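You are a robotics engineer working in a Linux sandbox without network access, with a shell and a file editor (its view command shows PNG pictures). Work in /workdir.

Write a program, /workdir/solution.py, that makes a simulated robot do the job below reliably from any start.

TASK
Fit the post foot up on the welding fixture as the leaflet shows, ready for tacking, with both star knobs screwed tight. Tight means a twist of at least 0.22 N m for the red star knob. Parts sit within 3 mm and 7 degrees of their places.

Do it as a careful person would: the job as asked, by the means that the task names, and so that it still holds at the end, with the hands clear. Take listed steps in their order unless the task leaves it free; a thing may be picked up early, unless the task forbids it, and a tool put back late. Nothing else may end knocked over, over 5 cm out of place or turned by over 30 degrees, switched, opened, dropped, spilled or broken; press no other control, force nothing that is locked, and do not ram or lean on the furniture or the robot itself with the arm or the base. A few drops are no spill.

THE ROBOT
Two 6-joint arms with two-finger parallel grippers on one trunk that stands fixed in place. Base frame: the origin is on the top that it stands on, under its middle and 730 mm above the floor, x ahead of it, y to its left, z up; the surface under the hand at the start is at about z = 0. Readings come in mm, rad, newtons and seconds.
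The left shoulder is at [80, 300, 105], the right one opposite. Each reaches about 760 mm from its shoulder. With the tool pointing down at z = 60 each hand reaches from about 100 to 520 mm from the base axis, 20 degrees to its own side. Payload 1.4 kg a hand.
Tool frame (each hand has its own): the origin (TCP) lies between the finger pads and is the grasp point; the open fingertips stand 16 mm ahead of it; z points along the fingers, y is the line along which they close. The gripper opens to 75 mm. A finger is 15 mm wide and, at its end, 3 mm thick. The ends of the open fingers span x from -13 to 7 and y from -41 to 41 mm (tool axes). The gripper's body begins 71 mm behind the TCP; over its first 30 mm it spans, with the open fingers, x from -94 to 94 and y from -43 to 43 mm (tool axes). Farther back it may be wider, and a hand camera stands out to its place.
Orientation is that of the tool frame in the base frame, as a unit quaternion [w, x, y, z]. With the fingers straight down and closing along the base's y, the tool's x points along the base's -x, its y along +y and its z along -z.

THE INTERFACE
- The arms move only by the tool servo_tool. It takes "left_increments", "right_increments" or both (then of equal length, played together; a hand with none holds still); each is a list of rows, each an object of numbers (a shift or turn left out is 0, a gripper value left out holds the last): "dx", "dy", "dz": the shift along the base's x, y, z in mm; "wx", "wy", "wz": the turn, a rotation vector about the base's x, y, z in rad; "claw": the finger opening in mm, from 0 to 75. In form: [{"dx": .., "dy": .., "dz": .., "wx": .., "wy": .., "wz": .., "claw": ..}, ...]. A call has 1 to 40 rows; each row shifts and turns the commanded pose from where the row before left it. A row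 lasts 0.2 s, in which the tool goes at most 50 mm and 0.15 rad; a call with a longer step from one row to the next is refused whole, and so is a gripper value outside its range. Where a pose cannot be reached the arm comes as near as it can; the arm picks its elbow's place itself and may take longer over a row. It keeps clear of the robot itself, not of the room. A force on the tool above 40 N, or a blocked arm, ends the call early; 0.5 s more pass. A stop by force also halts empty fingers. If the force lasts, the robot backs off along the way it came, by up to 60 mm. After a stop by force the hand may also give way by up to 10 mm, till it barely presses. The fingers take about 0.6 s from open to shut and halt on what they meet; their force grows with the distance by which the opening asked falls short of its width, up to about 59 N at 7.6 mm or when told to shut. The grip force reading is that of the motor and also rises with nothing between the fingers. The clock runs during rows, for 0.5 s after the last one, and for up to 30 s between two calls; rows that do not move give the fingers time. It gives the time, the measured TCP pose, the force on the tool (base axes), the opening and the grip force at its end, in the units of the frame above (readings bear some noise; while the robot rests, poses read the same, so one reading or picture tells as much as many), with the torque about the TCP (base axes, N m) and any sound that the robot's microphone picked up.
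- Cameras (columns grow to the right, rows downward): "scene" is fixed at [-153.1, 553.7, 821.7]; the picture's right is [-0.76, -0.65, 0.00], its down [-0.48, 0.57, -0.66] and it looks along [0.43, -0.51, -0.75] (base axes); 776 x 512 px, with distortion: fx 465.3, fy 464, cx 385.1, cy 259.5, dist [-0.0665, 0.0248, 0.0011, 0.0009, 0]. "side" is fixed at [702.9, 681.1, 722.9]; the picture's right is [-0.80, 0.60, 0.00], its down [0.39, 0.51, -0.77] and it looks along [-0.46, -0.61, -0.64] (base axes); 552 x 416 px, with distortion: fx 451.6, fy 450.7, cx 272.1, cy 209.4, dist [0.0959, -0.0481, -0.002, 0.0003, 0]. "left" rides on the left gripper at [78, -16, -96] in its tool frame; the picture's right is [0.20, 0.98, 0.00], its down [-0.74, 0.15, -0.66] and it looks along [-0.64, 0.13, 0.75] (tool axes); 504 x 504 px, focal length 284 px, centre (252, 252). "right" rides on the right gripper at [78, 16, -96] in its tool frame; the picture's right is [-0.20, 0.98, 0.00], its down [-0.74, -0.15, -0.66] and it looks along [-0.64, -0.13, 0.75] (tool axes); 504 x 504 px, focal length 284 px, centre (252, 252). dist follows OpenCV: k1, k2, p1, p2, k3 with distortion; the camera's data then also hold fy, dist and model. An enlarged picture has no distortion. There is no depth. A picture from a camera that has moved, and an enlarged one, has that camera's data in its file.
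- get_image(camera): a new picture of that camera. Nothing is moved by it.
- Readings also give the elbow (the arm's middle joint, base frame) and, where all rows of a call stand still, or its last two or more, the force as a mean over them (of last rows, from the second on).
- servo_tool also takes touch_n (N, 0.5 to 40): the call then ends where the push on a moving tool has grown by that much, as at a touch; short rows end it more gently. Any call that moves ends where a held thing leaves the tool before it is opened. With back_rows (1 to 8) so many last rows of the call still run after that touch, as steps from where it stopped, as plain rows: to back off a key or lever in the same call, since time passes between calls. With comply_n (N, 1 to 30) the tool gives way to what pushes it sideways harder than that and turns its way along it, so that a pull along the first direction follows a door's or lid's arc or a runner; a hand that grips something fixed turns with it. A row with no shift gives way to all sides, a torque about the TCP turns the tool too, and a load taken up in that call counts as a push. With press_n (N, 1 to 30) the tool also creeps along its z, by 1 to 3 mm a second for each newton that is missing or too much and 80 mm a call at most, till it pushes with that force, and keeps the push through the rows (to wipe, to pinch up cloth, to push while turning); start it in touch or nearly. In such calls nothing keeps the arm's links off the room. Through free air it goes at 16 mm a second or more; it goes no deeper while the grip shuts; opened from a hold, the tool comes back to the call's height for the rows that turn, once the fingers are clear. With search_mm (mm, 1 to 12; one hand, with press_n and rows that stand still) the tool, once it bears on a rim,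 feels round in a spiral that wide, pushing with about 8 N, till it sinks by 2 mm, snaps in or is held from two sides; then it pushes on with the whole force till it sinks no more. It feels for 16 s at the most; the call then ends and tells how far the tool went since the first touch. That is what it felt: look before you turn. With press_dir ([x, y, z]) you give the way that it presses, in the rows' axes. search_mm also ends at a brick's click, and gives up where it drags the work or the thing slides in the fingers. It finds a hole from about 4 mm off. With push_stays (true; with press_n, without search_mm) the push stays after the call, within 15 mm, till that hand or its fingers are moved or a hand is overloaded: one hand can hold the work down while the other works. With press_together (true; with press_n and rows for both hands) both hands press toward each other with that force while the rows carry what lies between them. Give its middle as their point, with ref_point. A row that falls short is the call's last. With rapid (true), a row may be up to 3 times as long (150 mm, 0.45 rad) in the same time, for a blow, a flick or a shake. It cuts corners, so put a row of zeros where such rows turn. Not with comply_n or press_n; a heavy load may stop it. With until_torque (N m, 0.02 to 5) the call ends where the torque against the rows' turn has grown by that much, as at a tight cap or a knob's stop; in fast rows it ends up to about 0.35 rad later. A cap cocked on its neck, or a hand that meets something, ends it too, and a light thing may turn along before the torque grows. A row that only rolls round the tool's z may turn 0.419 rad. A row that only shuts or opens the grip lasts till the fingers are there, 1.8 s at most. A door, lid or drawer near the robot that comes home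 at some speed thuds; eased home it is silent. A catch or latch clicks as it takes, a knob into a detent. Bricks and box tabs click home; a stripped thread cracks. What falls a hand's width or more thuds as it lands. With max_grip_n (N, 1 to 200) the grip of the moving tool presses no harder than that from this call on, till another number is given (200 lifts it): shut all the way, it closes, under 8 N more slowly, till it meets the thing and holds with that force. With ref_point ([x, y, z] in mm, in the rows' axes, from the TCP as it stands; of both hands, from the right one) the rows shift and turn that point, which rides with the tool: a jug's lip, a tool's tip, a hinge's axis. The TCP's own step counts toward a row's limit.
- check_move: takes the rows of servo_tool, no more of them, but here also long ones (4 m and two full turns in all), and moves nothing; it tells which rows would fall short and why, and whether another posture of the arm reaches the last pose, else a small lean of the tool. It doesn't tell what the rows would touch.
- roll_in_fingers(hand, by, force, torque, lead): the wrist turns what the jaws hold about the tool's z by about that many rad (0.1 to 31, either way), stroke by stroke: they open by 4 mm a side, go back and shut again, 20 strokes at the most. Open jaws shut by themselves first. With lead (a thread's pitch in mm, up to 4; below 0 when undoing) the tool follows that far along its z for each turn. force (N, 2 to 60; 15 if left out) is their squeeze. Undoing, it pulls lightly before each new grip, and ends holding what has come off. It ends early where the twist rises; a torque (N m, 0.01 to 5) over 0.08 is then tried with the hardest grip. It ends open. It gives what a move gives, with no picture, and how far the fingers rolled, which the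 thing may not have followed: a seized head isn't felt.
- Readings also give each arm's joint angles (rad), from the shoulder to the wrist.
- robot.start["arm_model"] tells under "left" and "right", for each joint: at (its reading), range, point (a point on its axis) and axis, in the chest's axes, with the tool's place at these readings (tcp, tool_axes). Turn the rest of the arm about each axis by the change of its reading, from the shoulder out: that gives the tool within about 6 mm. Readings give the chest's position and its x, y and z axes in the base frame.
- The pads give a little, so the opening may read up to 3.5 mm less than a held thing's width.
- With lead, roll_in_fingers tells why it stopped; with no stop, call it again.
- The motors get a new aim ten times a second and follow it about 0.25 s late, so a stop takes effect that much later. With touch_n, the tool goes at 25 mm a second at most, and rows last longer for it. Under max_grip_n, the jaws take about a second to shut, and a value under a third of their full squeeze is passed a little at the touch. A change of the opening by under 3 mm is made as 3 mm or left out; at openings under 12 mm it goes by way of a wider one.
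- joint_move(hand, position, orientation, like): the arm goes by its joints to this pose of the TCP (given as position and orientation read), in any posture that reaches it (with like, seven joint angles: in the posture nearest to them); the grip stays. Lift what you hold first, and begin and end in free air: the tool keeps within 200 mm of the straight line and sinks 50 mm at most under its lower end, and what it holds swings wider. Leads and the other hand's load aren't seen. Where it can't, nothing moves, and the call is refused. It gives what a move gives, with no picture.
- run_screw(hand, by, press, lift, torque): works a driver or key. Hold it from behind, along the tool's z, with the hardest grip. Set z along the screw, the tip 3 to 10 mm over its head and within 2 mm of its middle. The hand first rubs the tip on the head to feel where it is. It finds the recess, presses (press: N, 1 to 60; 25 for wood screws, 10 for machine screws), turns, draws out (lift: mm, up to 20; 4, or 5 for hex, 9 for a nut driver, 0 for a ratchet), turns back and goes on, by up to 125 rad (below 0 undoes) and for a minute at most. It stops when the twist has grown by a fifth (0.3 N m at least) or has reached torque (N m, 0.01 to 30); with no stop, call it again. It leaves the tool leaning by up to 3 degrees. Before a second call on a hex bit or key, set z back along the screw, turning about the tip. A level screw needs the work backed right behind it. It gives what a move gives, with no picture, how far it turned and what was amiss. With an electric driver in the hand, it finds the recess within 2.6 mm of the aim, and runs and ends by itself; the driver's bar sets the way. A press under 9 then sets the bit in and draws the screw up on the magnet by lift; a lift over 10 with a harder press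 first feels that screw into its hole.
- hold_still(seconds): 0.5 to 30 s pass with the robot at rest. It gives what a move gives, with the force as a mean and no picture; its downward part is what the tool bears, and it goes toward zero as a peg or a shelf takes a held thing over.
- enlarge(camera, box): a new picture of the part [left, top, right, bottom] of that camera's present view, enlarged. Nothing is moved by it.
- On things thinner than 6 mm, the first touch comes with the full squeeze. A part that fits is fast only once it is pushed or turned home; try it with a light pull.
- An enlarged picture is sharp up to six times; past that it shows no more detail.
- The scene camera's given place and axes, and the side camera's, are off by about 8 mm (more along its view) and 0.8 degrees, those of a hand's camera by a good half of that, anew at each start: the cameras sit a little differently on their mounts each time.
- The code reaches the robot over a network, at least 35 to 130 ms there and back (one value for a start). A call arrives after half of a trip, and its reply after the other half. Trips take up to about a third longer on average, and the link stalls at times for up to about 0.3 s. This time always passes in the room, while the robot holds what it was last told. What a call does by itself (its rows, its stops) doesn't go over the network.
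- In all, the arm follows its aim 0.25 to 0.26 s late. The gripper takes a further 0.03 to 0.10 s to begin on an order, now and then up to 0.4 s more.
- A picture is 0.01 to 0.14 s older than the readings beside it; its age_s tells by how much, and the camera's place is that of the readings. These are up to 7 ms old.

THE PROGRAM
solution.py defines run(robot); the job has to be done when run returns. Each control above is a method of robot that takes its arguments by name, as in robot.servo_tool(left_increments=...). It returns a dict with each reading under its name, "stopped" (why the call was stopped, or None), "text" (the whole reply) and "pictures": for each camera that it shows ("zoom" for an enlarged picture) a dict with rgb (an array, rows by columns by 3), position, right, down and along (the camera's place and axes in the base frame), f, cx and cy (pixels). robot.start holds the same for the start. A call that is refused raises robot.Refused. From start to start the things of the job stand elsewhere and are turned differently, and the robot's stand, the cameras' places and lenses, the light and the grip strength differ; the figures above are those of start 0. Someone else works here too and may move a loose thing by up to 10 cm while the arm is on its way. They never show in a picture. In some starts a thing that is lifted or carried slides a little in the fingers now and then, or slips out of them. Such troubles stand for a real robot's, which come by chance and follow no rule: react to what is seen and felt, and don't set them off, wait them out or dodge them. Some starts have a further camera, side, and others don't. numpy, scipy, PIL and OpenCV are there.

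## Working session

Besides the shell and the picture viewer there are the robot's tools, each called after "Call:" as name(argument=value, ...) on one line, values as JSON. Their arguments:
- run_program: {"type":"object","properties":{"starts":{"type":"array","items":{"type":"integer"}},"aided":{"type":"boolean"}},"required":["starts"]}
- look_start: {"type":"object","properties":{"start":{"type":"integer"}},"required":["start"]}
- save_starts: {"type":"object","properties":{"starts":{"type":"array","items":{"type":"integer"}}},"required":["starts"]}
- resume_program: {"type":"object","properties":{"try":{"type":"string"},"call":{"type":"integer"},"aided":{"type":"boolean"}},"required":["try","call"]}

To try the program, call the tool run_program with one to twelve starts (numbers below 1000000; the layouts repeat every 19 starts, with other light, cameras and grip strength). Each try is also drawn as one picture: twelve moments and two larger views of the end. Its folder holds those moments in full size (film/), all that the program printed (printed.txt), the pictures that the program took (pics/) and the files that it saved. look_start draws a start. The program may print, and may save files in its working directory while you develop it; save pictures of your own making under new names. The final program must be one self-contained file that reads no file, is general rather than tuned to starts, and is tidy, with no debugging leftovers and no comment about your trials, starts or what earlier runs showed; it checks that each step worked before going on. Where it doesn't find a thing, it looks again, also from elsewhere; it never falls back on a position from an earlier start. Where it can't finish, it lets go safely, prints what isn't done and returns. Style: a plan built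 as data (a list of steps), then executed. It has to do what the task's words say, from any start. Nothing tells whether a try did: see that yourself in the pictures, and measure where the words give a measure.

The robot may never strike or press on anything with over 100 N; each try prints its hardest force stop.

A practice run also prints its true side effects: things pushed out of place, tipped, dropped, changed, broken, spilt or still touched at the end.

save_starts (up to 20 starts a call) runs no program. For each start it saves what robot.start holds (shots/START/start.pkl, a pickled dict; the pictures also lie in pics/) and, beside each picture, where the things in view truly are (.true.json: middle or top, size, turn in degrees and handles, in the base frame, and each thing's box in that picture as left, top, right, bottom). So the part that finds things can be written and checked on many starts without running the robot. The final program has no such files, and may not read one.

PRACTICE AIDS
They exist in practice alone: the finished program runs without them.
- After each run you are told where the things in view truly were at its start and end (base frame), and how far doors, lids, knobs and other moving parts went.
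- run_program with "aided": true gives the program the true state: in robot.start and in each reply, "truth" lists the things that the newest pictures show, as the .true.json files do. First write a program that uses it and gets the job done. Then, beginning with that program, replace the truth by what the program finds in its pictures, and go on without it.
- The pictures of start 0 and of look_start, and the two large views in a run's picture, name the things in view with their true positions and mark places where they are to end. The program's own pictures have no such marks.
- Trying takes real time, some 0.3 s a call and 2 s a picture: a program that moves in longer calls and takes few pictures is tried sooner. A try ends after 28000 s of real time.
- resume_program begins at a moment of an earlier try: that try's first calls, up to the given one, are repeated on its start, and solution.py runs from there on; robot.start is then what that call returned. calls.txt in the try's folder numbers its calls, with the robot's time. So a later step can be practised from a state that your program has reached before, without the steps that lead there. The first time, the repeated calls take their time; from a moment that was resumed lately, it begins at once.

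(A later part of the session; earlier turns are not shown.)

```bash
cd /workdir && cat src/d_parts.py src/k_steps.py
```

```text
# ---------------------------------------------------------------- the parts, the furniture and the hand

UPRIGHT = pose(R=np.array([EY, EZ, EX]).T)
PEG = [(2.6, -12), (4.1, -10.5), (4.1, 0)]
DECK = 24.
GREEN, YELLOW, BLUE, RED = (-.75, -.52), (.3, -1.9), (-.5, .65), (1.15, -.15)  # logs of red and blue over green


def box(x0, x1, y0, y1):
    return np.array([(x0, y0), (x1, y0), (x1, y1), (x0, y1)], float)


def tab(y):
    return [(y - 7, 0), (y - 7, -5.5), (y - 5.5, -7), (y + 5.5, -7), (y + 7, -5.5), (y + 7, 0)]


def plate(outline, pieces, pairs=()):
    """A 5 mm plate standing in the y-z plane; each of the pairs is a piece that it has on both sides."""
    pieces = list(pieces) + [np.array(piece) * [side, 1] for piece in pairs for side in (1, -1)]
    return Shape().prism(np.array(outline, float), -2.5, 2.5, pieces=pieces, frame=UPRIGHT)


def gusset_shape():
    body = [(-14, 0), (14, 0), (14, 32), (4, 32), (-14, 8)]
    return plate(body[:1] + tab(0) + body[1:], [body, tab(0)])


def cheek_shape():
    horn = [(30, 48.3), (28.3, 50), (21.7, 50), (20, 48.3), (20, 25)]
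    middle = [(14, 25), (14, 48.3), (12.3, 50)]
    return plate(mirrored(tab(16) + [(30, 0)] + horn + middle), [box(-30, 30, 0, 25), mirrored(middle)],
                 [tab(16), horn + [(30, 25)]])


def web_shape():
    middle, top = [(10.3, 0), (12, 1.7), (12, 25)], [(7, 50), (7, 57.5), (5.5, 59)]
    leg = [(18, 25), (18, 1.7), (19.7, 0), (23.3, 0), (25, 1.7)]
    return plate(mirrored(middle + leg + [(25, 50)] + top), [box(-25, 25, 25, 50), mirrored(middle), mirrored(top)],
                 [leg + [(25, 25)]])


def sole_shape():
    holes = [hole for s in (1, -1) for hole in (circle(5.6, 0, 60 * s), rectangle(6, 15, 0, 35 * s),
                                                rectangle(6, 15, 15, 16 * s), rectangle(6, 15, -15, 16 * s))]
    return Shape().prism(rectangle(50, 160), 0, 8, holes)


def crown_shape():
    return Shape().prism(rectangle(50, 70), 0, 6, [circle(11.3)] + [rectangle(15.3, 6.2, 0, y) for y in (17, -17)])


def knob_shape():
    star = circle(1, sides=48) * (17 + 1.6 * np.cos((np.arange(48) + .5) * math.pi / 4))[:, None]
    shape = Shape().lathe([(7, 0), (7, 12)]).prism(star, 12, 22.5, pieces=[star[::8] * 1.02, circle(15.5, sides=12)])
    shape.rim(star * .9, 24, 1)
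    shape.rim(circle(4.5), 24, 1, hole=True)
    shape.piece(circle(14, sides=6), 22, 24)
    return shape


def pipe_shape():
    shape = Shape().lathe([(9.2, 0), (10.6, 1.4), (10.6, 83.6), (9.2, 85)])
    shape.rim(circle(7.8), 85, 1, hole=True)
    shape.rim(circle(7.8), 0, -1, hole=True)
    return shape


def fixture_shape():
    shape = Shape(2.).prism(rectangle(156, 336), -16.3, 0)
    for i, j in itertools.product(range(-2, 3), range(-5, 6)):
        if (i, abs(j)) == (0, 3):
            shape.lathe([(4, 0), (4, 41), (3, 43)], 0, 30 * j)
        else:
            shape.rim(circle(4.8, 30 * i, 30 * j, 14), 0, 1, hole=True)
        if (abs(i), abs(j)) in ((0, 2), (0, 4), (1, 1)):
            shape.rim(circle(8.74, 30 * i, 30 * j), 0, 1, hole=True)
    return shape.finish()


def furniture_shape():
    """The wooden holders that are screwed to the table round the fixture, in the fixture's frame."""
    holders = [(-60, 40, 230, 440, 20), (98, 112, 190, 350, 13), (-55, 45, -445, -225, 18)]
    lath, shape = (100, 130, -435, -175, 14), Shape(2.)
    for *sides, height in holders:
        shape.prism(box(*sides), -DECK, height - DECK)
    shape.piece(box(*lath[:4]), -DECK, lath[4] - DECK)
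    for x, y in itertools.product((-36, 16), (265, 320)):
        shape.rim(circle(5.2, x, y, 14), 20 - DECK, 1, hole=True)
    for x0, x1, y0, y1, _ in holders + [lath, (0, 0, -168, 168, 0)]:
        for y in (y0 - 11, y1 + 11):
            shape.prism(rectangle(23.5, 22, (x0 + x1) / 2, y), -DECK, 3 - DECK)
            shape.piece(circle(4.5, (x0 + x1) / 2, y, 6), -DECK, 6 - DECK)
    return shape.finish()


def walls_shape():
    """The room's walls along the far side and the right end of the table, in the fixture's frame."""
    shape = Shape()
    shape.piece(box(-400, 900, -1100, -625), -DECK, 900)
    shape.piece(box(460, 900, -1100, 1100), -DECK, 900)
    return shape.finish()


def mast_shape():
    shape = Shape().lathe([(51, 0), (51, 40)])
    for x0, x1, half, height in ((-34, 34, 34, 58), (-30, 30, 30, 118), (-55, 18, 22, 200), (-140, -15, 22, 450)):
        shape.piece(box(x0, x1, -half, half), 0, height)
    return shape.finish()


class Kind:
    """A sort of part: its shape and colour, into how many like turns it divides about its z, which of its
    directions can point up when it lies free, and its grips as (closing axis, width, points between the pads)."""

    def __init__(self, name, shape, colour, turns, ups, grips):
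        self.name, self.shape, self.colour, self.grips = name, shape.finish(), colour, grips
        self.round, self.symmetries = turns == 24, yaws(turns)
        self.skin = np.r_[shape.corners, shape.edges(np.array([900., 0, 0]))[::4, :3], shape.samples[::6, :3]]
        cloud = np.random.default_rng(0).uniform(shape.low, shape.high, (400, 3))
        self.core = cloud[shape.distance(cloud) < -1.5][:60]
        self.mass = 7.8e-6 * np.prod(shape.high - shape.low) * np.mean(shape.distance(cloud) < 0)
        self.ups = unit(ups)
        rests = [pose(R=align(up, EZ)) for up in self.ups]
        self.rests = [shift(z=-apply(T, shape.corners)[:, 2].min()) @ T for T in rests]


BAR = Kind("rest bar", Shape().prism(rectangle(78, 16), 0, 15).lathe(PEG, 30).lathe(PEG, -30), None, 2, [EZ, EY, -EZ],
           [(EY, 16, [(x, 0, 8) for x in (-18, 0, 18)]), (EZ, 15, [(x, 0, 7.5) for x in (-12, 0, 12)]),
            (EY, 8.2, [(x, 0, -6) for x in (-30, 30)])])
POST = Kind("heel post", Shape().lathe(PEG).lathe([(10, 0), (10, 23)]).lathe([(3.1, 23), (3.1, 27.3), (1.4, 29)]),
            GREEN, 24, [EZ, EX, (-.57, 0, -.82)], [(EY, 20, [(0, 0, z) for z in (4, 11, 18)])])
PIN = Kind("locating pin", Shape().lathe(PEG).lathe([(10, 0), (10, 15)]).lathe([(5.1, 15), (5.1, 27), (2.5, 35)]),
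           YELLOW, 24, [EZ, EX, (-.94, 0, -.35)], [(EY, 20, [(0, 0, z) for z in (3, 9)]), (EY, 10.2, [(0, 0, 23)])])
SOLE = Kind("sole plate", sole_shape(), None, 2, [EZ], [(EX, 50, [(0, y, 4) for y in (-8, 0, 8)])])
STRAP = Kind("clamp strap", Shape().prism(box(-11, 11, -22, 38), 0, 12, [circle(4.8), circle(4, 0, 30)]), BLUE, 1,
             [EZ, EX], [(EX, 22, [(0, y, 6) for y in (-8, 8, 22)]), (EZ, 12, [(0, y, 6) for y in (-12, 15)])])
KNOB = Kind("star knob", knob_shape(), RED, 6, [EZ, -EZ, EY], [(EY, 33, [(0, 0, 17)]), (EX, 37, [(0, 0, 17)])])
GUSSET = Kind("gusset plate", gusset_shape(), None, 1, [EX, -EX],
              [(EX, 5, [(0, 8, 22), (0, 5, 14), (0, -3, 10)]), (EY, 28, [(0, 0, 5)])])
CHEEK = Kind("cheek plate", cheek_shape(), None, 2, [EX],
             [(EX, 5, [(0, 0, 38), (0, 0, 28), (0, 20, 14), (0, -20, 14)]), (EY, 60, [(0, 0, 12), (0, 0, 24)])])
WEB = Kind("web plate", web_shape(), None, 2, [EX],
           [(EX, 5, [(0, 0, 52), (0, 0, 46), (0, -14, 41), (0, 14, 41)]), (EY, 50, [(0, 0, 12), (0, 0, 26)])])
CROWN = Kind("crown plate", crown_shape(), None, 2, [EZ], [(EX, 50, [(0, y, 3) for y in (-10, 0, 10)])])
PIPE = Kind("socket pipe", pipe_shape(), None, 24, [EZ, EX], [(EY, 21.2, [(0, 0, z) for z in (22, 42, 66, 74)])])
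FIXTURE, FURNITURE = fixture_shape(), furniture_shape()

FINGER = [(14, 6, -6.4, -.1, 2.8), (-13.5, 6, -29.7, .75, 7.5), (-40, 6.2, -53.7, 2.55, 18.5), (-57, 10, -69, 2.5, 22)]
MOUNTS = {hand: pose((78.4, -16.2 * s, -96.2), orthonormal(np.array(
    [[.203 * s, .979, 0], [-.7383, .1528 * s, -.657], [-.6432, .1335 * s, .754]]).T)) for hand, s in SIDE.items()}


@functools.lru_cache(None)
def fingers_shape(opening, spacing=2., sections=4):
    """Both fingers, from their sections (z, front x, back x, inner face, outer face)."""
    shape = Shape(spacing)
    for side in (1, -1):
        shape.loft([[(x, side * (opening / 2 + y), z) for x, y in ((front, inner), (front, outer), (back, outer), (back, inner))]
                    for z, front, back, inner, outer in FINGER[:sections]])
    return shape.finish()


@functools.lru_cache(None)
def body_shape(opening):
    """The hand behind its fingers."""
    shape, half = Shape(16.), opening / 2
    for x0, x1, y0, y1, z0, z1 in ((-98, 12, half, half + 22, -71, -57), (-98, 12, -half - 22, -half, -71, -57),
                                   (-94, 4, -46, 46, -90, -66), (-96, -14, -32, 32, -195, -90)):
        shape.prism(box(x0, x1, y0, y1), z0, z1)
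    return shape.finish()


def leaflet_shape(width=420., length=297., lean=27.):
    """The leaflet's stand, with its origin in the middle of the board's foot."""
    board = turn(EY, lean - 90)
    strips = [box(s, s + length / 24, -width / 2, width / 2) for s in np.arange(24) * length / 24]
    shape = Shape(5.).prism(box(0, length, -width / 2, width / 2), -2, 0, pieces=strips, frame=board)
    shape.piece(box(length * math.sin(lean * DEG), 185, -width / 2, width / 2), 0, 150)
    return shape.finish()


LEAFLET = leaflet_shape()


# ---------------------------------------------------------------- the plan

class Step:
    """A part's place on the fixture, how far it slides down into it, the kinds of parts that guide it there,
    how closely it has to be aimed, and the twist to which it is screwed."""

    def __init__(self, kind, x, y, z, yaw=0, depth=12., guides=(), aim=.6, twist=0.):
        self.kind, self.place = kind, shift(x, y, z) @ turn(EZ, yaw)
        self.depth, self.guides, self.aim, self.twist = depth, guides, aim, twist
        self.name = f"the {kind.name} at ({x}, {y})"


PLAN = [
    Step(BAR, 0, 30, 0), Step(BAR, 0, -30, 0),
    Step(POST, 0, 120, 0), Step(POST, 0, -120, 0),
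    Step(PIN, 0, 60, 0), Step(PIN, 0, -60, 0),
    Step(SOLE, 0, 0, 15, depth=20., aim=1.),
    Step(STRAP, 0, 90, 23, depth=20.), Step(STRAP, 0, -90, 23, yaw=180, depth=20.),
    Step(KNOB, 0, 90, 35, depth=8., twist=.36), Step(KNOB, 0, -90, 35, depth=8., twist=.36),
    Step(GUSSET, 0, 35, 23, yaw=180, depth=7., guides=(SOLE,), aim=.35), Step(GUSSET, 0, -35, 23, depth=7., guides=(SOLE,), aim=.35),
    Step(CHEEK, 15, 0, 23, depth=7., guides=(SOLE,), aim=.35), Step(CHEEK, -15, 0, 23, depth=7., guides=(SOLE,), aim=.35),
    Step(WEB, 0, 17, 23, yaw=90, depth=50., guides=(CHEEK,)), Step(WEB, 0, -17, 23, yaw=90, depth=50., guides=(CHEEK,)),
    Step(CROWN, 0, 0, 73, depth=9., guides=(WEB,), aim=.35),
    Step(PIPE, 0, 0, 23, depth=56., guides=(CROWN,)),
]
```

```bash
cd /workdir && cat src/e_vision.py src/f_world.py
```

```text
# ---------------------------------------------------------------- pictures and model fitting

def sample(image, uv):
    """The image's values at pixel places of any shape."""
    flat = uv.reshape(-1, 2).astype(np.float32)
    count = len(flat)
    grid = np.zeros((count // 1024 + 1, 1024, 2), np.float32)
    grid.reshape(-1, 2)[:count] = flat
    values = cv2.remap(image, grid, None, cv2.INTER_LINEAR, borderMode=cv2.BORDER_CONSTANT, borderValue=0)
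    return values.reshape(-1, *image.shape[2:])[:count].reshape(uv.shape[:-1] + image.shape[2:])


class View:
    """One picture with its lens, the camera's pose T, and the things in the way as (shape, pose, margin)."""

    def __init__(self, picture):
        self.rgb, self.f = np.ascontiguousarray(picture["rgb"], np.uint8), float(picture["f"])
        self.centre = np.array([picture["cx"], picture["cy"]], float) - .5
        if "dist" in picture:
            lens = np.array([[self.f, 0, self.centre[0]], [0, picture.get("fy", self.f), self.centre[1]], [0, 0, 1]])
            even = np.array([[self.f, 0, self.centre[0]], [0, self.f, self.centre[1]], [0, 0, 1]])
            self.rgb = cv2.undistort(self.rgb, lens, np.array(picture["dist"], float), None, even)
        axes = np.array([picture["right"], picture["down"], picture["along"]], float).T
        self.told = pose(picture["position"], orthonormal(axes))
        self.T, self.size, self.blockers, self.cache = self.told, np.array(self.rgb.shape[1::-1]), [], {}

    @property
    def eye(self):
        return self.T[:3, 3]

    def pixels(self, points):
        local = self.T[:3, :3].T @ (points.reshape(-1, 3) - self.eye).T
        uv = local[:2] * (self.f / np.maximum(local[2], 1e-3)) + self.centre[:, None]
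        return uv.T.reshape(points.shape[:-1] + (2,))

    def rays(self, uv):
        flat = (np.asarray(uv, float) - self.centre) / self.f
        return unit(np.concatenate([flat, np.ones_like(flat[..., :1])], -1) @ self.T[:3, :3].T)

    def on_level(self, uv, z):
        rays = self.rays(uv)
        return self.eye + rays * (z - self.eye[2]) / np.minimum(rays[..., 2:], -1e-3)

    def scale(self, point):
        """Pixels to the millimetre at this point."""
        return self.f / max((point - self.eye) @ self.T[:3, 2], 1.)

    def covers(self, points, border=3):
        uv = self.pixels(points)
        return ((uv > border) & (uv < self.size - 1 - border)).all(-1)

    def sees(self, points, blockers=None):
        seen = self.covers(points)
        blockers = self.blockers if blockers is None else blockers
        if seen.any() and blockers:
            ray = points[seen].mean(0) - self.eye
            size = np.linalg.norm(points[seen] - self.eye - ray, axis=1).max()
            middles = np.array([T[:3, :3] @ shape.middle + T[:3, 3] for shape, T, _ in blockers]) - self.eye
            t = np.clip(middles @ ray / (ray @ ray), 0, 1)
            clear = np.linalg.norm(middles - t[:, None] * ray, axis=1) - 1.3 * size * t - 3
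            for (shape, T, margin), clearance in zip(blockers, clear):
                if clearance < shape.radius + margin and seen.any():
                    back = inv(T)
                    seen[seen] = ~shape.hides(apply(back, points[seen]), apply(back, self.eye), margin)
        return seen

    def slopes(self):
        """Gradients of brightness and two colour differences, in units of the least that counts as an edge."""
        if "slopes" not in self.cache:
            tone = cv2.LUT(self.rgb, (255 * ((np.arange(256) + 6) / 261) ** .7).astype(np.float32))
            mix = np.array([[.33, .34, .33], [.45, -.45, 0], [.25, .25, -.5]], np.float32)
            tone = cv2.GaussianBlur(cv2.transform(tone, mix), (0, 0), .9)
            gx, gy = cv2.Sobel(tone, -1, 1, 0, scale=.125), cv2.Sobel(tone, -1, 0, 1, scale=.125)
            floor = max(.9, 3.2 * float(np.percentile(np.linalg.norm(gx[::3, ::3], axis=2), 40)))
            self.cache["slopes"] = gx / floor, gy / floor
        return self.cache["slopes"]

    def coloured(self, colour):
        """Which pixels have this colour."""
        if colour not in self.cache:
            logs = np.log(cv2.blur(self.rgb, (3, 3)).astype(np.float32) + 4)
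            tint = logs[..., ::2] - logs[..., 1:2]
            tint -= np.median(tint[::5, ::5], axis=(0, 1)).clip(-.2, .2)
            along = tint @ unit(colour).astype(np.float32)
            self.cache[colour] = (along > .42 * norm(colour)) & (along > .92 * np.linalg.norm(tint, axis=2))
        return self.cache[colour]

    def hidden(self, blockers):
        """Which pixels look at the table through one of the blockers."""
        grid = np.dstack(np.meshgrid(*(np.linspace(4, size - 5, 100) for size in self.size))).reshape(-1, 2)
        coarse = ~self.sees(self.on_level(grid, 0.), blockers).reshape(100, 100)
        return cv2.dilate(cv2.resize(coarse.astype(np.uint8), tuple(self.size.tolist())), np.ones((5, 5))) > 0

    def grain(self, blur):
        """Each pixel's edge direction as a doubled angle, about 1 long on a clear edge, smeared by blur."""
        key = ("grain", round(2 * math.log2(max(blur, .7))))
        if key not in self.cache:
            gx, gy = self.slopes()
            xx, yy, xy = dot(gx, gx), dot(gy, gy), dot(gx, gy)
            energy = xx + yy
            around = cv2.GaussianBlur(energy, (0, 0), 2)
            field = np.dstack([xx - yy, 2 * xy]) / (.5 * energy + .7 * around + 1.2)[..., None]
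            sigma = 2 ** (key[1] / 2)
            self.cache[key] = cv2.GaussianBlur(field, (0, 0), sigma) * math.hypot(1, sigma / 1.6)
        return self.cache[key]

    def peaks(self, uv, normals, reach):
        """Edges across each normal within reach pixels: their offsets, and weights from 0 to 1."""
        steps = np.arange(-math.ceil(reach) - 1, math.ceil(reach) + 1.5)
        places = uv[:, None] + normals[:, None] * steps[:, None]
        gx, gy = (sample(g, places) for g in self.slopes())
        nx, ny = normals[:, 0, None, None], normals[:, 1, None, None]
        across, along = np.linalg.norm(gx * nx + gy * ny, axis=2), np.linalg.norm(gx * ny - gy * nx, axis=2)
        before, here, after = across[:, :-2], across[:, 1:-1], across[:, 2:]
        strength = np.maximum(here - 1.3 * along[:, 1:-1], 0) * (here >= before) * (here > after)
        offsets = steps[1:-1] + np.clip(.5 * (before - after) / np.minimum(before - 2 * here + after, -1e-6), -.5, .5)
        return offsets, strength ** 2 / (strength ** 2 + 1.) * (strength > .35)


class Outline:
    """The edges of a group of shapes that one view shows, in the frame of the pose T that carries the group."""

    def __init__(self, view, group, T, most=700):
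        self.view, rows = view, []
        for shape, place in group:
            whole = T @ place
            edges = shape.edges(apply(inv(whole), view.eye))
            edges = edges[view.covers(apply(whole, edges[:, :3]))]
            R = place[:3, :3].T
            rows.append(np.c_[apply(place, edges[:, :3]), edges[:, 3:6] @ R, edges[:, 6:9] @ R, edges[:, 9]])
        rows = np.concatenate(rows)
        stride = len(rows) // (2 * most) + 1
        rows = rows[::stride]
        own = [(shape, T @ place, 0.) for shape, place in group]
        rows = rows[view.sees(apply(T, rows[:, :3] + .35 * rows[:, 6:9]), own + view.blockers)]
        self.points, self.steps, self.outward, self.outer = rows[:, :3], rows[:, 3:6], rows[:, 6:9], rows[:, 9] > 0
        self.stride = stride

    def project(self, T):
        """Pixel places, normals and lengths of the edge points."""
        uv = self.view.pixels(apply(T, self.points))
        along = (self.view.pixels(apply(T, self.points + .1 * self.steps)) - uv) * 10
        length = np.linalg.norm(along, axis=1) + 1e-9
        return uv, np.c_[along[:, 1], -along[:, 0]] / length[:, None], np.minimum(length * self.stride, 15)

    def jacobian(self, T, normals):
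        """How far each point moves along its normal for a nudge of T."""
        view, points = self.view, apply(T, self.points)
        local = (points - view.eye) @ view.T[:3, :3]
        push = np.c_[normals, -dot(normals, local[:, :2]) / local[:, 2]] * view.f / local[:, 2:] @ view.T[:3, :3].T
        return np.c_[push, cross(points - T[:3, 3], push)]

    def scores(self, T, nudges, blur):
        """How well the edges lie on the picture's for each of many nudges of T."""
        if not len(self.points):
            return np.zeros(len(nudges))
        uv, normals, length = self.project(T)
        pick = slice(None, None, len(uv) // 160 + 1)
        arms = self.points[pick] @ T[:3, :3].T
        spins = (nudges[:, 3:] @ SPIN.reshape(3, 9)).reshape(-1, 3, 3)
        moved = arms @ (np.eye(3) - spins + spins @ spins / 2) + (T[:3, 3] + nudges[:, None, :3])
        field = sample(self.view.grain(blur), self.view.pixels(moved))
        nx, ny = normals[pick].T
        agreement = np.clip(field[..., 0] * (nx * nx - ny * ny) + field[..., 1] * 2 * nx * ny, -.3, 1)
        weight = length[pick] * np.where(self.outer[pick], 1, .7)
        return agreement @ weight / weight.sum()


class Fit:
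    """A fitted pose T, the share of its edges found, their length in pixels, and the information on the pose."""

    def __init__(self, T, share=0., length=0., information=np.zeros((6, 6))):
        self.T, self.share, self.length, self.information, self.merit = T, share, length, information, share


def spread(shift_mm, turn_degrees, R=np.eye(3)):
    """The covariance of a nudge, from its deviations along and about the axes R."""
    deviations = np.r_[np.ones(3) * shift_mm, np.ones(3) * turn_degrees * DEG]
    axes = np.kron(np.eye(2), R)
    return axes @ np.diag(deviations ** 2) @ axes.T


def refine(views, group, T, expected, covariance, reaches=(5, 3)):
    """Pull the pose T of a group of shapes onto the views' edges, held toward the expected pose."""
    prior, fit = np.linalg.inv(covariance), Fit(T)
    for round_, reach in enumerate(reaches):
        last = round_ == len(reaches) - 1
        found = []
        for view in views:
            outline = Outline(view, group, T)
            if len(outline.points):
                uv, normals, length = outline.project(T)
                found.append((outline.jacobian(T, normals), length, *view.peaks(uv, normals, reach),
                              np.where(outline.outer, 1, .6)))
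        if not found:
            return Fit(T)
        J, length, offsets, weights, worth = (np.concatenate(x) for x in zip(*found))
        d, pull = np.zeros(6), gap(T, expected)
        for width in np.geomspace(reach / 2, .7 if last else reach / 4, 6):
            miss = offsets - (J @ d)[:, None]
            likely = weights * np.exp(-.5 * (miss / width) ** 2)
            weight = likely.sum(1) / (likely.sum(1) + .25) * length / 30 / max(.45, width / 2) ** 2
            mean = (likely * miss).sum(1) / (likely.sum(1) + 1e-9)
            information = J.T @ (J * weight[:, None])
            d = d + np.linalg.solve(information + prior, J.T @ (weight * mean) + prior @ (pull - d))
        T = nudge(T, d)
        hit = (weights * np.exp(-.5 * ((offsets - (J @ d)[:, None]) / 1.2) ** 2)).max(1)
        fit = Fit(T, float(hit @ (length * worth) / (length @ worth)), float(hit @ length), information)
    return fit


def surprise(T, expected, covariance):
    """The squared number of deviations by which T is off the expected pose."""
    d = gap(expected, T)
    return float(d @ np.linalg.solve(covariance, d))


NOISE = np.clip(np.random.default_rng(1).normal(size=(1500, 6)), -2.5, 2.5)


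def locate(views, group, expected, covariance, tries=3):
    """Search round the expected pose as far as the covariance allows, then refine; the best fit."""
    outlines = [o for o in (Outline(view, group, expected) for view in views) if len(o.points) > 5]
    if not outlines:
        return Fit(expected)
    root = np.linalg.cholesky(covariance)
    motion = np.concatenate([o.jacobian(expected, o.project(expected)[1]) for o in outlines]) @ root
    _, sizes, modes = np.linalg.svd(motion / math.sqrt(len(motion)), full_matrices=False)
    seeds = [np.zeros(6)]
    if sizes[0] > 1.2:
        blur = max(1., np.prod(np.maximum(sizes[:3], 1)) ** (1 / 3) / 3.2)
        cloud = NOISE * 1.15 * np.where(sizes > .6 * blur, 1, 0)
        score = sum(o.scores(expected, cloud @ modes @ root.T, blur) for o in outlines) / len(outlines)
        score = score - .004 * dot(cloud, cloud)
        seeds = []
        for _ in range(tries):
            best = cloud[np.argmax(score)]
            score = np.where(np.linalg.norm((cloud - best) * sizes, axis=1) < 1.6 * blur, -9, score)
            width = blur
            while width > 1.5:
                near = best + NOISE[:300] * np.minimum(width / np.maximum(sizes, 1e-6), .7) * .8
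                width /= 2
                rating = sum(o.scores(expected, near @ modes @ root.T, width) for o in outlines) / len(outlines)
                best = near[np.argmax(rating - .004 * dot(near, near))]
            seeds.append(best @ modes @ root.T)
    fits = [refine(views, group, nudge(expected, seed), expected, covariance) for seed in seeds]
    return max(fits, key=lambda fit: fit.share - .004 * surprise(fit.T, expected, covariance))


# ---------------------------------------------------------------- what is known of the table

class Trouble(Exception):
    """Something did not go as meant; the step has to be looked at and tried anew."""


class Thing:
    """A part or a piece of furniture at the pose T."""

    def __init__(self, shape, T, kind=None, name=None):
        self.shape, self.T, self.kind, self.name = shape, T, kind, name or kind.name
        self.holder, self.step, self.depth = None, None, 0.

    @property
    def middle(self):
        return apply(self.T, self.shape.middle)


class Relief:
    """A height map of things, grown by each of the margins, to test many points at once."""

    CORNER, CELL, SIZE, MARGINS = np.array([-150., -825.]), 1.5, (620, 1130), (1.5, 4.5, 9.)

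    def __init__(self, things):
        heights = np.full(self.SIZE, -99, np.float32)
        slabs = [apply(thing.T, piece) for thing in things for piece in thing.shape.pieces]
        for slab in sorted(slabs, key=lambda corners: corners[:, 2].max()):
            outline = cv2.convexHull(((slab[:, :2] - self.CORNER) / self.CELL * 16).astype(np.int32)[:, ::-1].copy())
            cv2.fillConvexPoly(heights, outline, float(slab[:, 2].max()), shift=4)
        self.bare, self.maps = np.maximum(heights, 0), []
        for margin in self.MARGINS:
            disc = cv2.getStructuringElement(cv2.MORPH_ELLIPSE, (2 * round(margin / self.CELL) + 1,) * 2)
            self.maps.append(cv2.dilate(self.bare, disc) + margin * .6)
        self.wide = cv2.dilate(cv2.dilate(self.maps[-1], np.ones((35, 35))), cv2.getStructuringElement(cv2.MORPH_CROSS, (3, 3)), iterations=11)

    def cells(self, points):
        cells = np.clip((points[..., :2] - self.CORNER) / self.CELL + .5, 0, np.array(self.SIZE) - 1).astype(np.int32)
        return cells[..., 0] * self.SIZE[1] + cells[..., 1]

    def room(self, points):
        """For each point, how many of the margins it keeps."""
        index = self.cells(points)
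        return sum((points[..., 2] > heights.ravel()[index]).astype(np.int8) for heights in self.maps)

    def height(self, points):
        return self.maps[-1].ravel()[self.cells(points)]

    def ground(self, points):
        return self.bare.ravel()[self.cells(points)]

    def clears_link(self, points):
        """Whether an arm's link can have its middle at these points."""
        return points[..., 2] > self.wide.ravel()[self.cells(points)] + 35


class World:
    def __init__(self):
        self.things, self.cell, self.kept = [], [], (None, None)
        self.unseen = 85.
        self.add(mast_shape(), SAME, name="mast")
        for hand in SIDE:
            self.add(Shape().prism(rectangle(76, 204), 0, 8).finish(), pose(shoulder(hand)), name="arm's foot")

    def add(self, shape, T, kind=None, name=None):
        self.things.append(Thing(shape, T, kind, name))
        return self.things[-1]

    @property
    def fixture(self):
        return self.cell[0].T

    def set_fixture(self, T):
        """The furniture and the walls keep their places round the fixture."""
        self.cell = self.cell or [self.add(shape, T, name=name) for shape, name in (
            (FIXTURE, "fixture"), (FURNITURE, "furniture"), (walls_shape(), "walls"))]
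        for thing in self.cell:
            thing.T = T

    def standing(self, without=None):
        return [thing for thing in self.things if thing.holder is None and thing is not without]

    def relief(self, without=None):
        things = self.standing(without)
        key = b"".join(thing.T.tobytes() for thing in things)
        if self.kept[0] != key:
            self.kept = key, Relief(things)
        return self.kept[1]

    def blockers(self, without=(), margin=0.):
        return [(thing.shape, thing.T, margin) for thing in self.things if thing not in without]

    def unveil(self, views, *things):
        """Let everything but these things stand in the way of the views."""
        for view in views:
            view.blockers = view.hands + self.blockers(things)
        return views
```

```bash
cd /workdir && cat src/g_arm.py src/h_survey.py
```

```text
# ---------------------------------------------------------------- the arms

GRIP = 40
ROW_KEYS = ("dx", "dy", "dz", "wx", "wy", "wz")
ERROR_SPREAD = np.r_[[6.] * 3, [1.5 * DEG] * 3, [2 * DEG] * 3, [3 * DEG, 5 * DEG], [4.] * 3, [.4 * DEG] * 3]


@functools.lru_cache(None)
def hand_points(hand, opening):
    """Points all over the hand, and how many margins each has to keep."""
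    fingers = fingers_shape(opening, 5.)
    tips = fingers.corners[fingers.corners[:, 2] > 0]
    camera = apply(MOUNTS[hand], list(itertools.product((-13, 13), (-13, 13), (-24, 1))))
    bracket = np.linspace((4, 0, -108), apply(MOUNTS[hand], (0, 0, -18)), 5)
    belly = list(itertools.product((-76, -56, -36, -16), (-24, 0, 24), (-66,)))
    points = np.r_[tips, fingers.samples[:, :3], body_shape(opening).samples[:, :3], belly, camera, bracket]
    points = points[(points[:, 2] > -125) | (points[:, 2] < -190)]
    return points, np.where(points[:, 2] < -25, 2, 1)


class Arm:
    """One arm. Angles are those of the motors; poses are true ones, by the errors that calibration has found."""

    def __init__(self, robot, hand, world):
        self.robot, self.hand, self.world, self.other = robot, hand, world, None
        self.load = self.grasp = self.meant = self.width = None
        self.set_errors(np.zeros(len(ERROR_SPREAD)))
        self.note(robot.start)
        self.command = self.reading
        self.rest = joints(hand, pose(shoulder(hand)) @ turn(EZ, 8 * SIDE[hand]) @ shift(190, 0, 190) @ turn(EY, -20) @ DOWN)

    def set_errors(self, errors):
        """The errors are a nudge of the arm's foot, offsets of five joints, and a nudge of the camera."""
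        foot = pose(shoulder(self.hand))
        self.errors, self.base = errors, nudge(foot, errors[:6]) @ inv(foot)
        self.offsets, self.mount = np.r_[0, errors[6:11]], nudge(MOUNTS[self.hand], errors[11:])

    def note(self, reply):
        self.reading = pose(reply[self.hand + "_position"], from_quaternion(reply[self.hand + "_orientation"]))
        self.q, self.opening = joints(self.hand, self.reading), reply[self.hand + "_gripper_width"]
        self.force = np.array(reply[self.hand + "_contact_force"])
        if self.load:
            self.load.T = self.tool() @ inv(self.grasp)

    def tool(self, q=None):
        return self.base @ forward(self.hand, (self.q if q is None else q) + self.offsets)

    def solve(self, T):
        return joints(self.hand, inv(self.base) @ T) - self.offsets

    def camera_jacobian(self, q):
        """The camera's pose, and its nudge for each of the errors."""
        T, points, axes = chain(self.hand, q + self.offsets)
        T = self.base @ T
        camera = T @ self.mount
        points = np.r_[[apply(self.base, shoulder(self.hand))] * 3, apply(self.base, points[1:]), [camera[:3, 3]] * 3]
        axes = np.r_[np.eye(3), axes[1:] @ self.base[:3, :3].T, T[:3, :3].T]
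        turns = np.c_[cross(axes, camera[:3, 3] - points), axes]
        return camera, np.r_[np.eye(3, 6), turns[:8], np.c_[T[:3, :3].T, np.zeros((3, 3))], turns[8:]].T

    def rods(self, q=None):
        """The foot, upper arm, forearm, wrist and hand."""
        T, p, _ = chain(self.hand, self.q if q is None else q)
        p = apply(self.base, np.concatenate([p[..., :5, :], T[..., None, :3, 3]], -2))
        return [Rod(p[..., i, :], p[..., i + 1, :], radius) for i, radius in enumerate((44, 44, 48, 40, 75))]

    def blockers(self, margin=2.):
        T, opening = self.tool(), round(self.opening)
        return [(fingers_shape(opening), T, margin), (body_shape(opening), T, margin)] + [
            (rod, SAME, margin) for rod in self.rods()[:3]]

    def room(self, q, opening, relief, extra=None, others=None):
        """For each of a stack of postures, the margins that the hand keeps: 0 is too few, 3 is all.
        The other arm is at rest unless its rods are given."""
        points, needed = hand_points(self.hand, round(opening))
        if extra is not None:
            points, needed = np.r_[points, extra], np.r_[needed, np.ones(len(extra), int)]
        placed = apply(self.tool(q).astype(np.float32), points.astype(np.float32))
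        kept = relief.room(placed)
        rods = self.rods(q)
        near = np.min([rod.distance(placed[:, ::5]).min(1) for rod in rods[:2] + (others or self.other.rods(self.other.rest))], 0)
        links = np.concatenate([np.linspace(rod.a, rod.b, 5, axis=1)[:, 1:] for rod in rods[1:4]], 1)
        return kept.min(1) * (kept >= needed).all(1) * (near > 6) * relief.clears_link(links).all(1)

    # -------- moving

    def call(self, control, **arguments):
        try:
            reply = getattr(self.robot, control)(**arguments)
        except self.robot.Refused as refusal:
            raise Trouble(f"{control} was refused: {refusal}")
        self.note(reply)
        self.other.note(reply)
        return reply

    def send(self, path, claw=None, **options):
        """Play a row for each posture of the path; why it was stopped, if it was."""
        rows = []
        for target in forward(self.hand, np.array(path)):
            d = gap(self.command, target)
            count = int(max(norm(d[:3]) / 48, norm(d[3:]) / .145)) + 1
            step = np.r_[(d[:3] / count).round(1), (d[3:] / count).round(3)]
            for _ in range(count):
                rows.append(dict(zip(ROW_KEYS, step.tolist())))
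                self.command = nudge(self.command, step)
        if claw is not None:
            rows[min(len(rows) - 1, 4)]["claw"] = float(np.clip(claw, 0, 75))
        for first in range(0, len(rows), 40):
            stopped = self.call("servo_tool", **{self.hand + "_increments": rows[first:first + 40]}, **options)["stopped"]
            if stopped:
                self.command = self.reading
                return stopped

    @property
    def aim(self):
        return joints(self.hand, self.command)

    def line(self, start, end, step=12.):
        """Postures along the straight line between two postures, without the first."""
        A = self.tool(start)
        d = gap(A, self.tool(end))
        count = int(max(norm(d[:3]), norm(d[3:]) * 200) / step) + 1
        path = self.solve(np.array([nudge(A, d * (i + 1) / count) for i in range(count)]))
        return list(np.where(slack(path)[:, None] > 0, path, np.linspace(start, end, count + 1)[1:]))

    def shake(self, q, swings=8):
        """A dying swing round a posture, from just over the joints' friction to under it."""
        reach = norm(forward(self.hand, q)[:2, 3] - shoulder(self.hand)[:2]) * (1 + .7 * (self.load.kind.mass if self.load else 0))
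        friction = (np.array([5.5, 8, -9, 9, 14, 13.5]) + reach * np.array([0, .036, -.02, .014, 0, 0])) / 1000
        return [q + friction * size * (-1) ** i for i, size in enumerate(np.linspace(1.25, .5, swings)) for _ in range(2)] + [q]

    def glide(self, q, step=12., claw=None, landing=False, free=True):
        """Go straight to a posture."""
        if not slack(q) > -.02:
            raise Trouble("a pose is out of reach")
        self.follow(self.line(self.aim, q, step), claw, landing, free)

    def follow(self, path, claw=None, landing=False, free=True):
        """A landing ends in a dying shake that frees the joints from their friction.
        What a free hand is then still off is its sag, for which later moves allow."""
        stopped = self.send(path + self.shake(path[-1]) if landing else path, claw)
        if stopped:
            raise Trouble(f"the {self.hand} arm was stopped: {stopped}")
        if landing:
            self.miss = gap(self.command, self.reading)
            self.command = nudge(self.command, self.miss * free * (1 if norm(self.miss[:3]) > 1.5 else .5))

    def set_claw(self, opening):
        """Work the fingers alone; 0 shuts them on what is between them."""
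        self.call("servo_tool", **{self.hand + "_increments": [{"claw": float(min(opening, 75))}, {}]}, max_grip_n=GRIP)

    def settle(self, q, within=1.2, step=12., claw=None):
        for _ in range(4):
            self.glide(q, step, claw, landing=True)
            if norm(self.miss[:3]) < within and norm(self.miss[3:]) < .01 * within:
                return

    def raised(self, q, height):
        """The posture up to that much straight above q; where the reach ends, the shoulder lifts the rest."""
        T = self.tool(q)
        for share in (1, .75, .5, .25, 0):
            above = self.solve(shift(z=height * share) @ T) if share else q.copy()
            if slack(above) > .02 or not share:
                above[1] -= height * (1 - share) / max(norm(T[:2, 3] - shoulder(self.hand)[:2]), 150)
                return above

    def route(self, goal, opening):
        """A path up, across and down that clears all known things."""
        relief, start = self.world.relief(), self.aim
        held = apply(inv(self.grasp), self.load.shape.corners) if self.load else None
        points = hand_points(self.hand, round(opening))[0]
        points = points if held is None else np.r_[points, held]
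        for up, down in sorted(itertools.product((0, 25, 50, 85, 130, 190), repeat=2), key=sum):
            a, b = self.raised(start, up), self.raised(goal, down)
            dense = np.linspace(a, b, int(np.abs(b - a).max() / .02) + 2)
            placed = apply(self.tool(dense), points)
            travelled = np.linalg.norm(placed[:, 0] - placed[0, 0], axis=1)
            to_go = np.linalg.norm(placed[:, 0] - placed[-1, 0], axis=1)
            needed = np.minimum(np.minimum(travelled, to_go) * .4, 16)
            above = (placed[..., 2] - np.maximum(relief.height(placed), self.world.unseen)).min(1)
            if (above > needed).all() and self.room(dense, opening, relief, held, self.other.rods(self.other.aim)).all():
                break
        else:
            raise Trouble("no clear path")
        pace = .1 if self.load else .14
        count = int(1.4 * max(np.abs(b - a).max(), np.abs(b - a)[3:].sum() / 1.5) / pace) + 2
        across = [a + (b - a) * (1 - math.cos(math.pi * (i + 1) / count)) / 2 for i in range(count)]
        return (self.line(start, a, 20.) + [a] if up else []) + across + ([b] + self.line(b, goal, 15.) if down else [])

    def travel(self, q, claw=None, landing=False):
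        if not slack(q) > -.02:
            raise Trouble("a pose is out of reach")
        self.follow(self.route(q, max(self.opening, claw or 0)), claw, landing)

    def stand_by(self):
        """Draw back out of the other arm's way."""
        if np.abs(self.aim - self.rest).max() > .1:
            self.travel(self.rest, claw=None if self.load else 75)

    # -------- looking

    def watch(self, point):
        """From now on, rest with the camera turned to this point."""
        turns = np.array(list(itertools.product((0, 25 * SIDE[self.hand]), [0], [0], range(-30, 11, 10), range(-60, 61, 10), range(-110, 111, 10))))
        q = self.rest + turns * DEG
        q, turns = (table[self.room(q, 75, self.world.relief()) == 3] for table in (q, turns))
        sight = unit(apply(np.linalg.inv(self.tool(q) @ self.mount), [point])[:, 0])
        cost = np.linalg.norm(sight - unit([0, -.42, 1]), axis=1) + np.abs(turns) @ [.002, 0, 0, .002, .003, .0005]
        cost += np.maximum(210 - np.linalg.norm(self.tool(q)[:, :2, 3] - point[:2], axis=1), 0) / 120
        self.rest = q[np.argmin(cost + 9 * (slack(q) < .1))]

    def look(self, point=None, span=None):
        """A picture from this hand; given a point, enlarged to show a span of so many millimetres round it."""
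        camera = self.tool() @ self.mount
        local = apply(inv(camera), point) if point is not None else None
        half = 252 if local is None else int(np.clip(142 * span / max(local[2], 1), 45, 252))
        if half > 235:
            reply = self.robot.get_image(camera=self.hand)
        else:
            u, v = np.clip(local[:2] / local[2] * 284 + 252, half, 504 - half).astype(int).tolist()
            reply = self.robot.enlarge(camera=self.hand, box=[u - half, v - half, u + half, v + half])
        view = View(next(iter(reply["pictures"].values())))
        view.arm, view.q, view.opening, view.T = self, self.q, self.opening, camera
        view.other_q, view.other_opening = self.other.q, self.other.opening
        view.hands = view.blockers = self.blockers() + self.other.blockers(6.)
        return view


# ---------------------------------------------------------------- calibration and survey

RINGS = np.array([(-30, -30, 0), (30, -30, 0), (30, 30, 0), (-30, 30, 0), (0, -60, 0), (0, 60, 0)], float)
LANDMARKS = [(FIXTURE, SAME), (FURNITURE, SAME)]
CAMERA_NOISE = spread(.45, .14)


def lever(offset):
    """Turns a nudge of one pose into the same motion as a nudge of a pose that far from it."""
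    A = np.eye(6)
    A[:3, 3:] = np.cross(np.eye(3), offset).T
    return A


def resect(view, points, uv, start, covariance):
    """The pose near start that brings the points to those pixels, and its covariance."""
    T, prior = start, np.linalg.inv(covariance)
    for _ in range(4):
        here = view.pixels(apply(T, points)).ravel()
        J = np.array([view.pixels(apply(nudge(T, d), points)).ravel() - here for d in np.eye(6) * 1e-4]).T * 1e4
        H = J.T @ J + prior
        T = nudge(T, np.linalg.solve(H, J.T @ (uv.ravel() - here) + prior @ gap(T, start)))
    return T, np.linalg.inv(H)


def find_rings(view):
    """The fixture as fitted from its white and yellow rings on, if the picture shows them."""
    x, y = np.meshgrid(np.arange(60, 620, 1.5), np.arange(-520, 520, 1.5), indexing="ij")
    grey = cv2.cvtColor(view.rgb, cv2.COLOR_RGB2GRAY).astype(np.float32)
    flat = np.sqrt(sample(grey, view.pixels(np.dstack([x, y, np.full(x.shape, DECK)]))))
    on, off = (np.sort([np.roll(flat, tuple((offset / 1.5).round().astype(int)), (0, 1))
                        for offset in circle(radius, sides=10)], 0) for radius in (6.8, 13))
    ringed = on[1] - np.maximum(flat, off[-2])
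    peaks = np.argwhere((ringed > .5) & (ringed == cv2.dilate(ringed, np.ones((11, 11)))))
    peaks = tuple(peaks[np.argsort(-ringed[tuple(peaks.T)])[:16]].T)
    model, spots, found = RINGS @ [1, 1j, 0], x[peaks] + 1j * y[peaks], []
    for (a, b), (i, j) in itertools.product(itertools.combinations(spots, 2), itertools.permutations(range(4), 2)):
        factor = (b - a) / (model[j] - model[i])
        if abs(abs(factor) - 1) < .22 and factor.real > .5:
            centre = a - factor * model[i]
            misses = np.abs(centre + factor * model[:, None] - spots)
            near = misses.min(1) < 8
            if near.sum() >= 5:
                found.append((np.minimum(misses.min(1), 8).sum(), centre, factor, near, spots[misses.argmin(1)[near]]))
    if not found:
        return Fit(SAME)
    _, centre, factor, near, spots = min(found, key=lambda entry: entry[0])
    uv = view.pixels(np.c_[spots.real, spots.imag, np.full(len(spots), DECK)])
    T = shift(centre.real, centre.imag, DECK) @ turn(EZ, np.angle(factor, deg=True))
    T, covariance = resect(view, RINGS[near], uv, T, spread([40, 40, 25], 3.5))
    rough = locate([view], LANDMARKS[:1], T, 2 * covariance + spread(.7, .2), tries=5)
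    return refine([view], LANDMARKS, rough.T, rough.T, 2 * covariance, (4, 3))


class Calibration:
    """Finds both arms' errors and the fixture's place from pictures of the fixture and of the fingers."""

    def __init__(self, arms, world):
        self.arms, self.world, self.first = arms, world, world.fixture
        self.sightings, self.mounts, self.count = [], {}, len(ERROR_SPREAD)
        self.prior = np.diag(1 / np.r_[ERROR_SPREAD, ERROR_SPREAD, 40, 40, .2] ** 2)
        self.x, self.covariance = np.zeros(len(self.prior)), np.linalg.inv(self.prior)

    def jacobian(self, arm, q):
        """The camera's pose, and its nudge against the fixture for each unknown."""
        camera, own = arm.camera_jacobian(q)
        J, first = np.zeros((6, len(self.x))), self.arms.index(arm) * self.count
        J[:, first:first + self.count] = own
        J[:, -3:] = -lever(camera[:3, 3] - self.world.fixture[:3, 3])[:, [0, 1, 5]]
        return camera, J

    def doubt(self, arm, q):
        J = self.jacobian(arm, q)[1]
        return J @ self.covariance @ J.T + CAMERA_NOISE

    def add(self, view):
        """Learn from this picture, if it shows the fixture or its furniture well."""
        F = self.world.fixture
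        A = lever(F[:3, 3] - view.eye)
        doubt = A @ self.doubt(view.arm, view.q) @ A.T
        fit = find_rings(view) if np.trace(doubt[:2, :2]) > 20 else Fit(F)
        if fit.share < .6 and np.trace(doubt[:2, :2]) < 200:
            fit = locate([view], LANDMARKS, F, 2 * doubt)
        if fit.share < .6 or fit.length < 450:
            return False
        information = A.T @ fit.information @ A
        self.sightings.append((view.arm, view.q, inv(fit.T) @ view.T,
                               np.linalg.solve(np.eye(6) + information @ CAMERA_NOISE, information)))
        self.solve()
        return True

    def solve(self):
        for _ in range(3):
            H, g = self.prior.copy(), -self.prior @ self.x
            for arm, q, camera, information in self.sightings:
                modelled, J = self.jacobian(arm, q)
                miss = gap(modelled, self.world.fixture @ camera)
                weight = 1 if len(self.sightings) < 12 else min(1, 25 / (miss @ information @ miss + 1e-9)) ** .5
                H, g = H + weight * J.T @ information @ J, g + weight * J.T @ information @ miss
            for arm, (mount, information) in self.mounts.items():
                part = slice(self.arms.index(arm) * self.count + 11, (self.arms.index(arm) + 1) * self.count)
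                H[part, part] += information
                g[part] += information @ gap(arm.mount, mount)
            self.covariance = np.linalg.inv(H)
            self.x = self.x + self.covariance @ g
            self.world.set_fixture(nudge(self.first, np.r_[self.x[-3:-1], 0, 0, 0, self.x[-1]]))
            for i, arm in enumerate(self.arms):
                arm.set_errors(self.x[i * self.count:(i + 1) * self.count])


def lookouts():
    """High postures from which a hand's camera looks down on the table."""
    planar = []
    for radius, tilt in itertools.product((150, 220, 300, 370), (0, 14)):
        column = joints("left", np.array([shift(60 + radius, 300, z) @ turn(EY, -tilt) @ DOWN for z in range(180, 110, -5)]))
        planar += list(column[slack(column) > .1][:1, 1:4])
    wrists = [(0, 0)] + [(side * s, roll * s) for s in (1, -1) for side, roll in ((0, 45), (0, 90), (-25, 80), (-45, 90), (20, 80))]
    return np.array([[yaw * DEG, *bends, side * DEG, roll * DEG] for bends in planar for yaw in range(-105, 106, 15)
                     for side, roll in wrists])


def in_sight(cameras, points, farthest=420):
    """For each camera pose and point, whether the point shows above the fingers, large and not too slantwise."""
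    offsets = (points - cameras[:, None, :3, 3]).astype(np.float32)
    local, distance = offsets @ cameras[:, :3, :3].astype(np.float32), np.linalg.norm(offsets, axis=-1)
    across, down = local[..., 0] / local[..., 2], local[..., 1] / local[..., 2]
    inside = (local[..., 2] > 0) & (np.abs(across) < .8) & (down > -.8) & (down < -.08)
    return inside & (distance < farthest) & (-offsets[..., 2] > .55 * distance)


class Survey:
    """Chooses and takes the pictures that calibrate the arms and show the table."""

    def __init__(self, arms, world):
        self.arms, self.world, self.views, self.calibration = arms, world, [], None
        self.lookouts = lookouts()

    def free_lookouts(self, arm, floor=105):
        """The lookouts at which the hand is clear of all known things and above any loose part."""
        q = self.lookouts
        points = apply(arm.tool(q), hand_points(arm.hand, 75)[0][::3])
        clear = (points[..., 2] > np.maximum(self.world.relief().height(points) + 30, floor)).all(1)
        clear &= (points[..., 1] * SIDE[arm.hand] > -120).all(1)
        return q[clear][arm.room(q[clear], 75, self.world.relief()) == 3]

    def take(self, arm, q):
        arm.other.stand_by()
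        arm.travel(q, claw=75, landing=True)
        self.views.append(arm.look())
        return self.views[-1]

    def find_fixture(self):
        for (yaw, radius), arm in itertools.product(((-42, 190), (-15, 190), (-60, 215), (-35, 250)), self.arms):
            T = pose(shoulder(arm.hand)) @ turn(EZ, yaw * SIDE[arm.hand]) @ shift(radius, 0, 150) @ DOWN
            view = self.take(arm, arm.solve(T))
            fit = find_rings(view)
            if fit.share > .6:
                self.world.set_fixture(shift(*fit.T[:2, 3], DECK) @ turn(EZ, rotvec(fit.T[:3, :3])[2] / DEG))
                self.calibration = Calibration(self.arms, self.world)
                self.calibration.add(view)
                return
        raise Trouble("the fixture was not found")

    def calibrate(self, arm, count=7):
        """Look at the rings first, then at the landmarks from the postures that teach the most."""
        calibration, F, q = self.calibration, self.world.fixture, self.free_lookouts(arm)
        cameras = arm.tool(q) @ arm.mount
        marks = apply(F, np.r_[FIXTURE.samples[::25, :3], FURNITURE.samples[::25, :3]])
        shown = in_sight(cameras, marks).mean(1)
        slant = unit(cameras[:, :3, 3] - F[:3, 3])[:, 2]
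        ringed = in_sight(cameras, apply(F, 1.7 * RINGS), 600).mean(1) + slant
        fresh = np.ones(len(q), bool)
        for _ in range(2 * count):
            learned = sum(sighting[0] is arm for sighting in calibration.sightings)
            if learned == count:
                return
            merit = np.where(fresh, ringed if learned < 3 else shown, -1)
            choices = np.argsort(-merit)[:(1, 15, 15, 120)[min(learned, 3)]]
            best = max(choices, key=lambda i: np.linalg.slogdet(calibration.doubt(arm, q[i]))[1])
            fresh &= np.abs(q - q[best]).max(1) > .3
            calibration.add(self.take(arm, q[best]))
        raise Trouble(f"the {arm.hand} arm could not be calibrated")

    def cover(self, points, times=2, known=()):
        """New pictures, so that with the known ones each point of the table is seen that many times."""
        choices = [(arm, q) for arm in self.arms for q in self.free_lookouts(arm)]
        cameras = np.array([arm.tool(q) @ arm.mount for arm, q in choices])
        shown = in_sight(cameras, points)
        needed = times - sum(in_sight(view.T[None], points)[0].astype(int) for view in known) + np.zeros(len(points), int)
        chosen = []
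        while True:
            gains = shown @ np.maximum(needed, 0).astype(np.float32)
            best = int(np.argmax(gains))
            if gains[best] < max(1, len(points) / 70):
                break
            chosen.append(choices[best])
            needed = needed - shown[best]
            shown[np.linalg.norm(cameras[:, :3, 3] - cameras[best, :3, 3], axis=1) < 60] = False
        chosen.sort(key=lambda choice: (choice[0].hand, choice[1][0] * SIDE[choice[0].hand]))
        return [self.take(arm, q) for arm, q in chosen]

    def update(self):
        """Give all pictures the camera poses that the calibration now has."""
        for view in self.views:
            view.T = view.arm.tool(view.q) @ view.arm.mount
```

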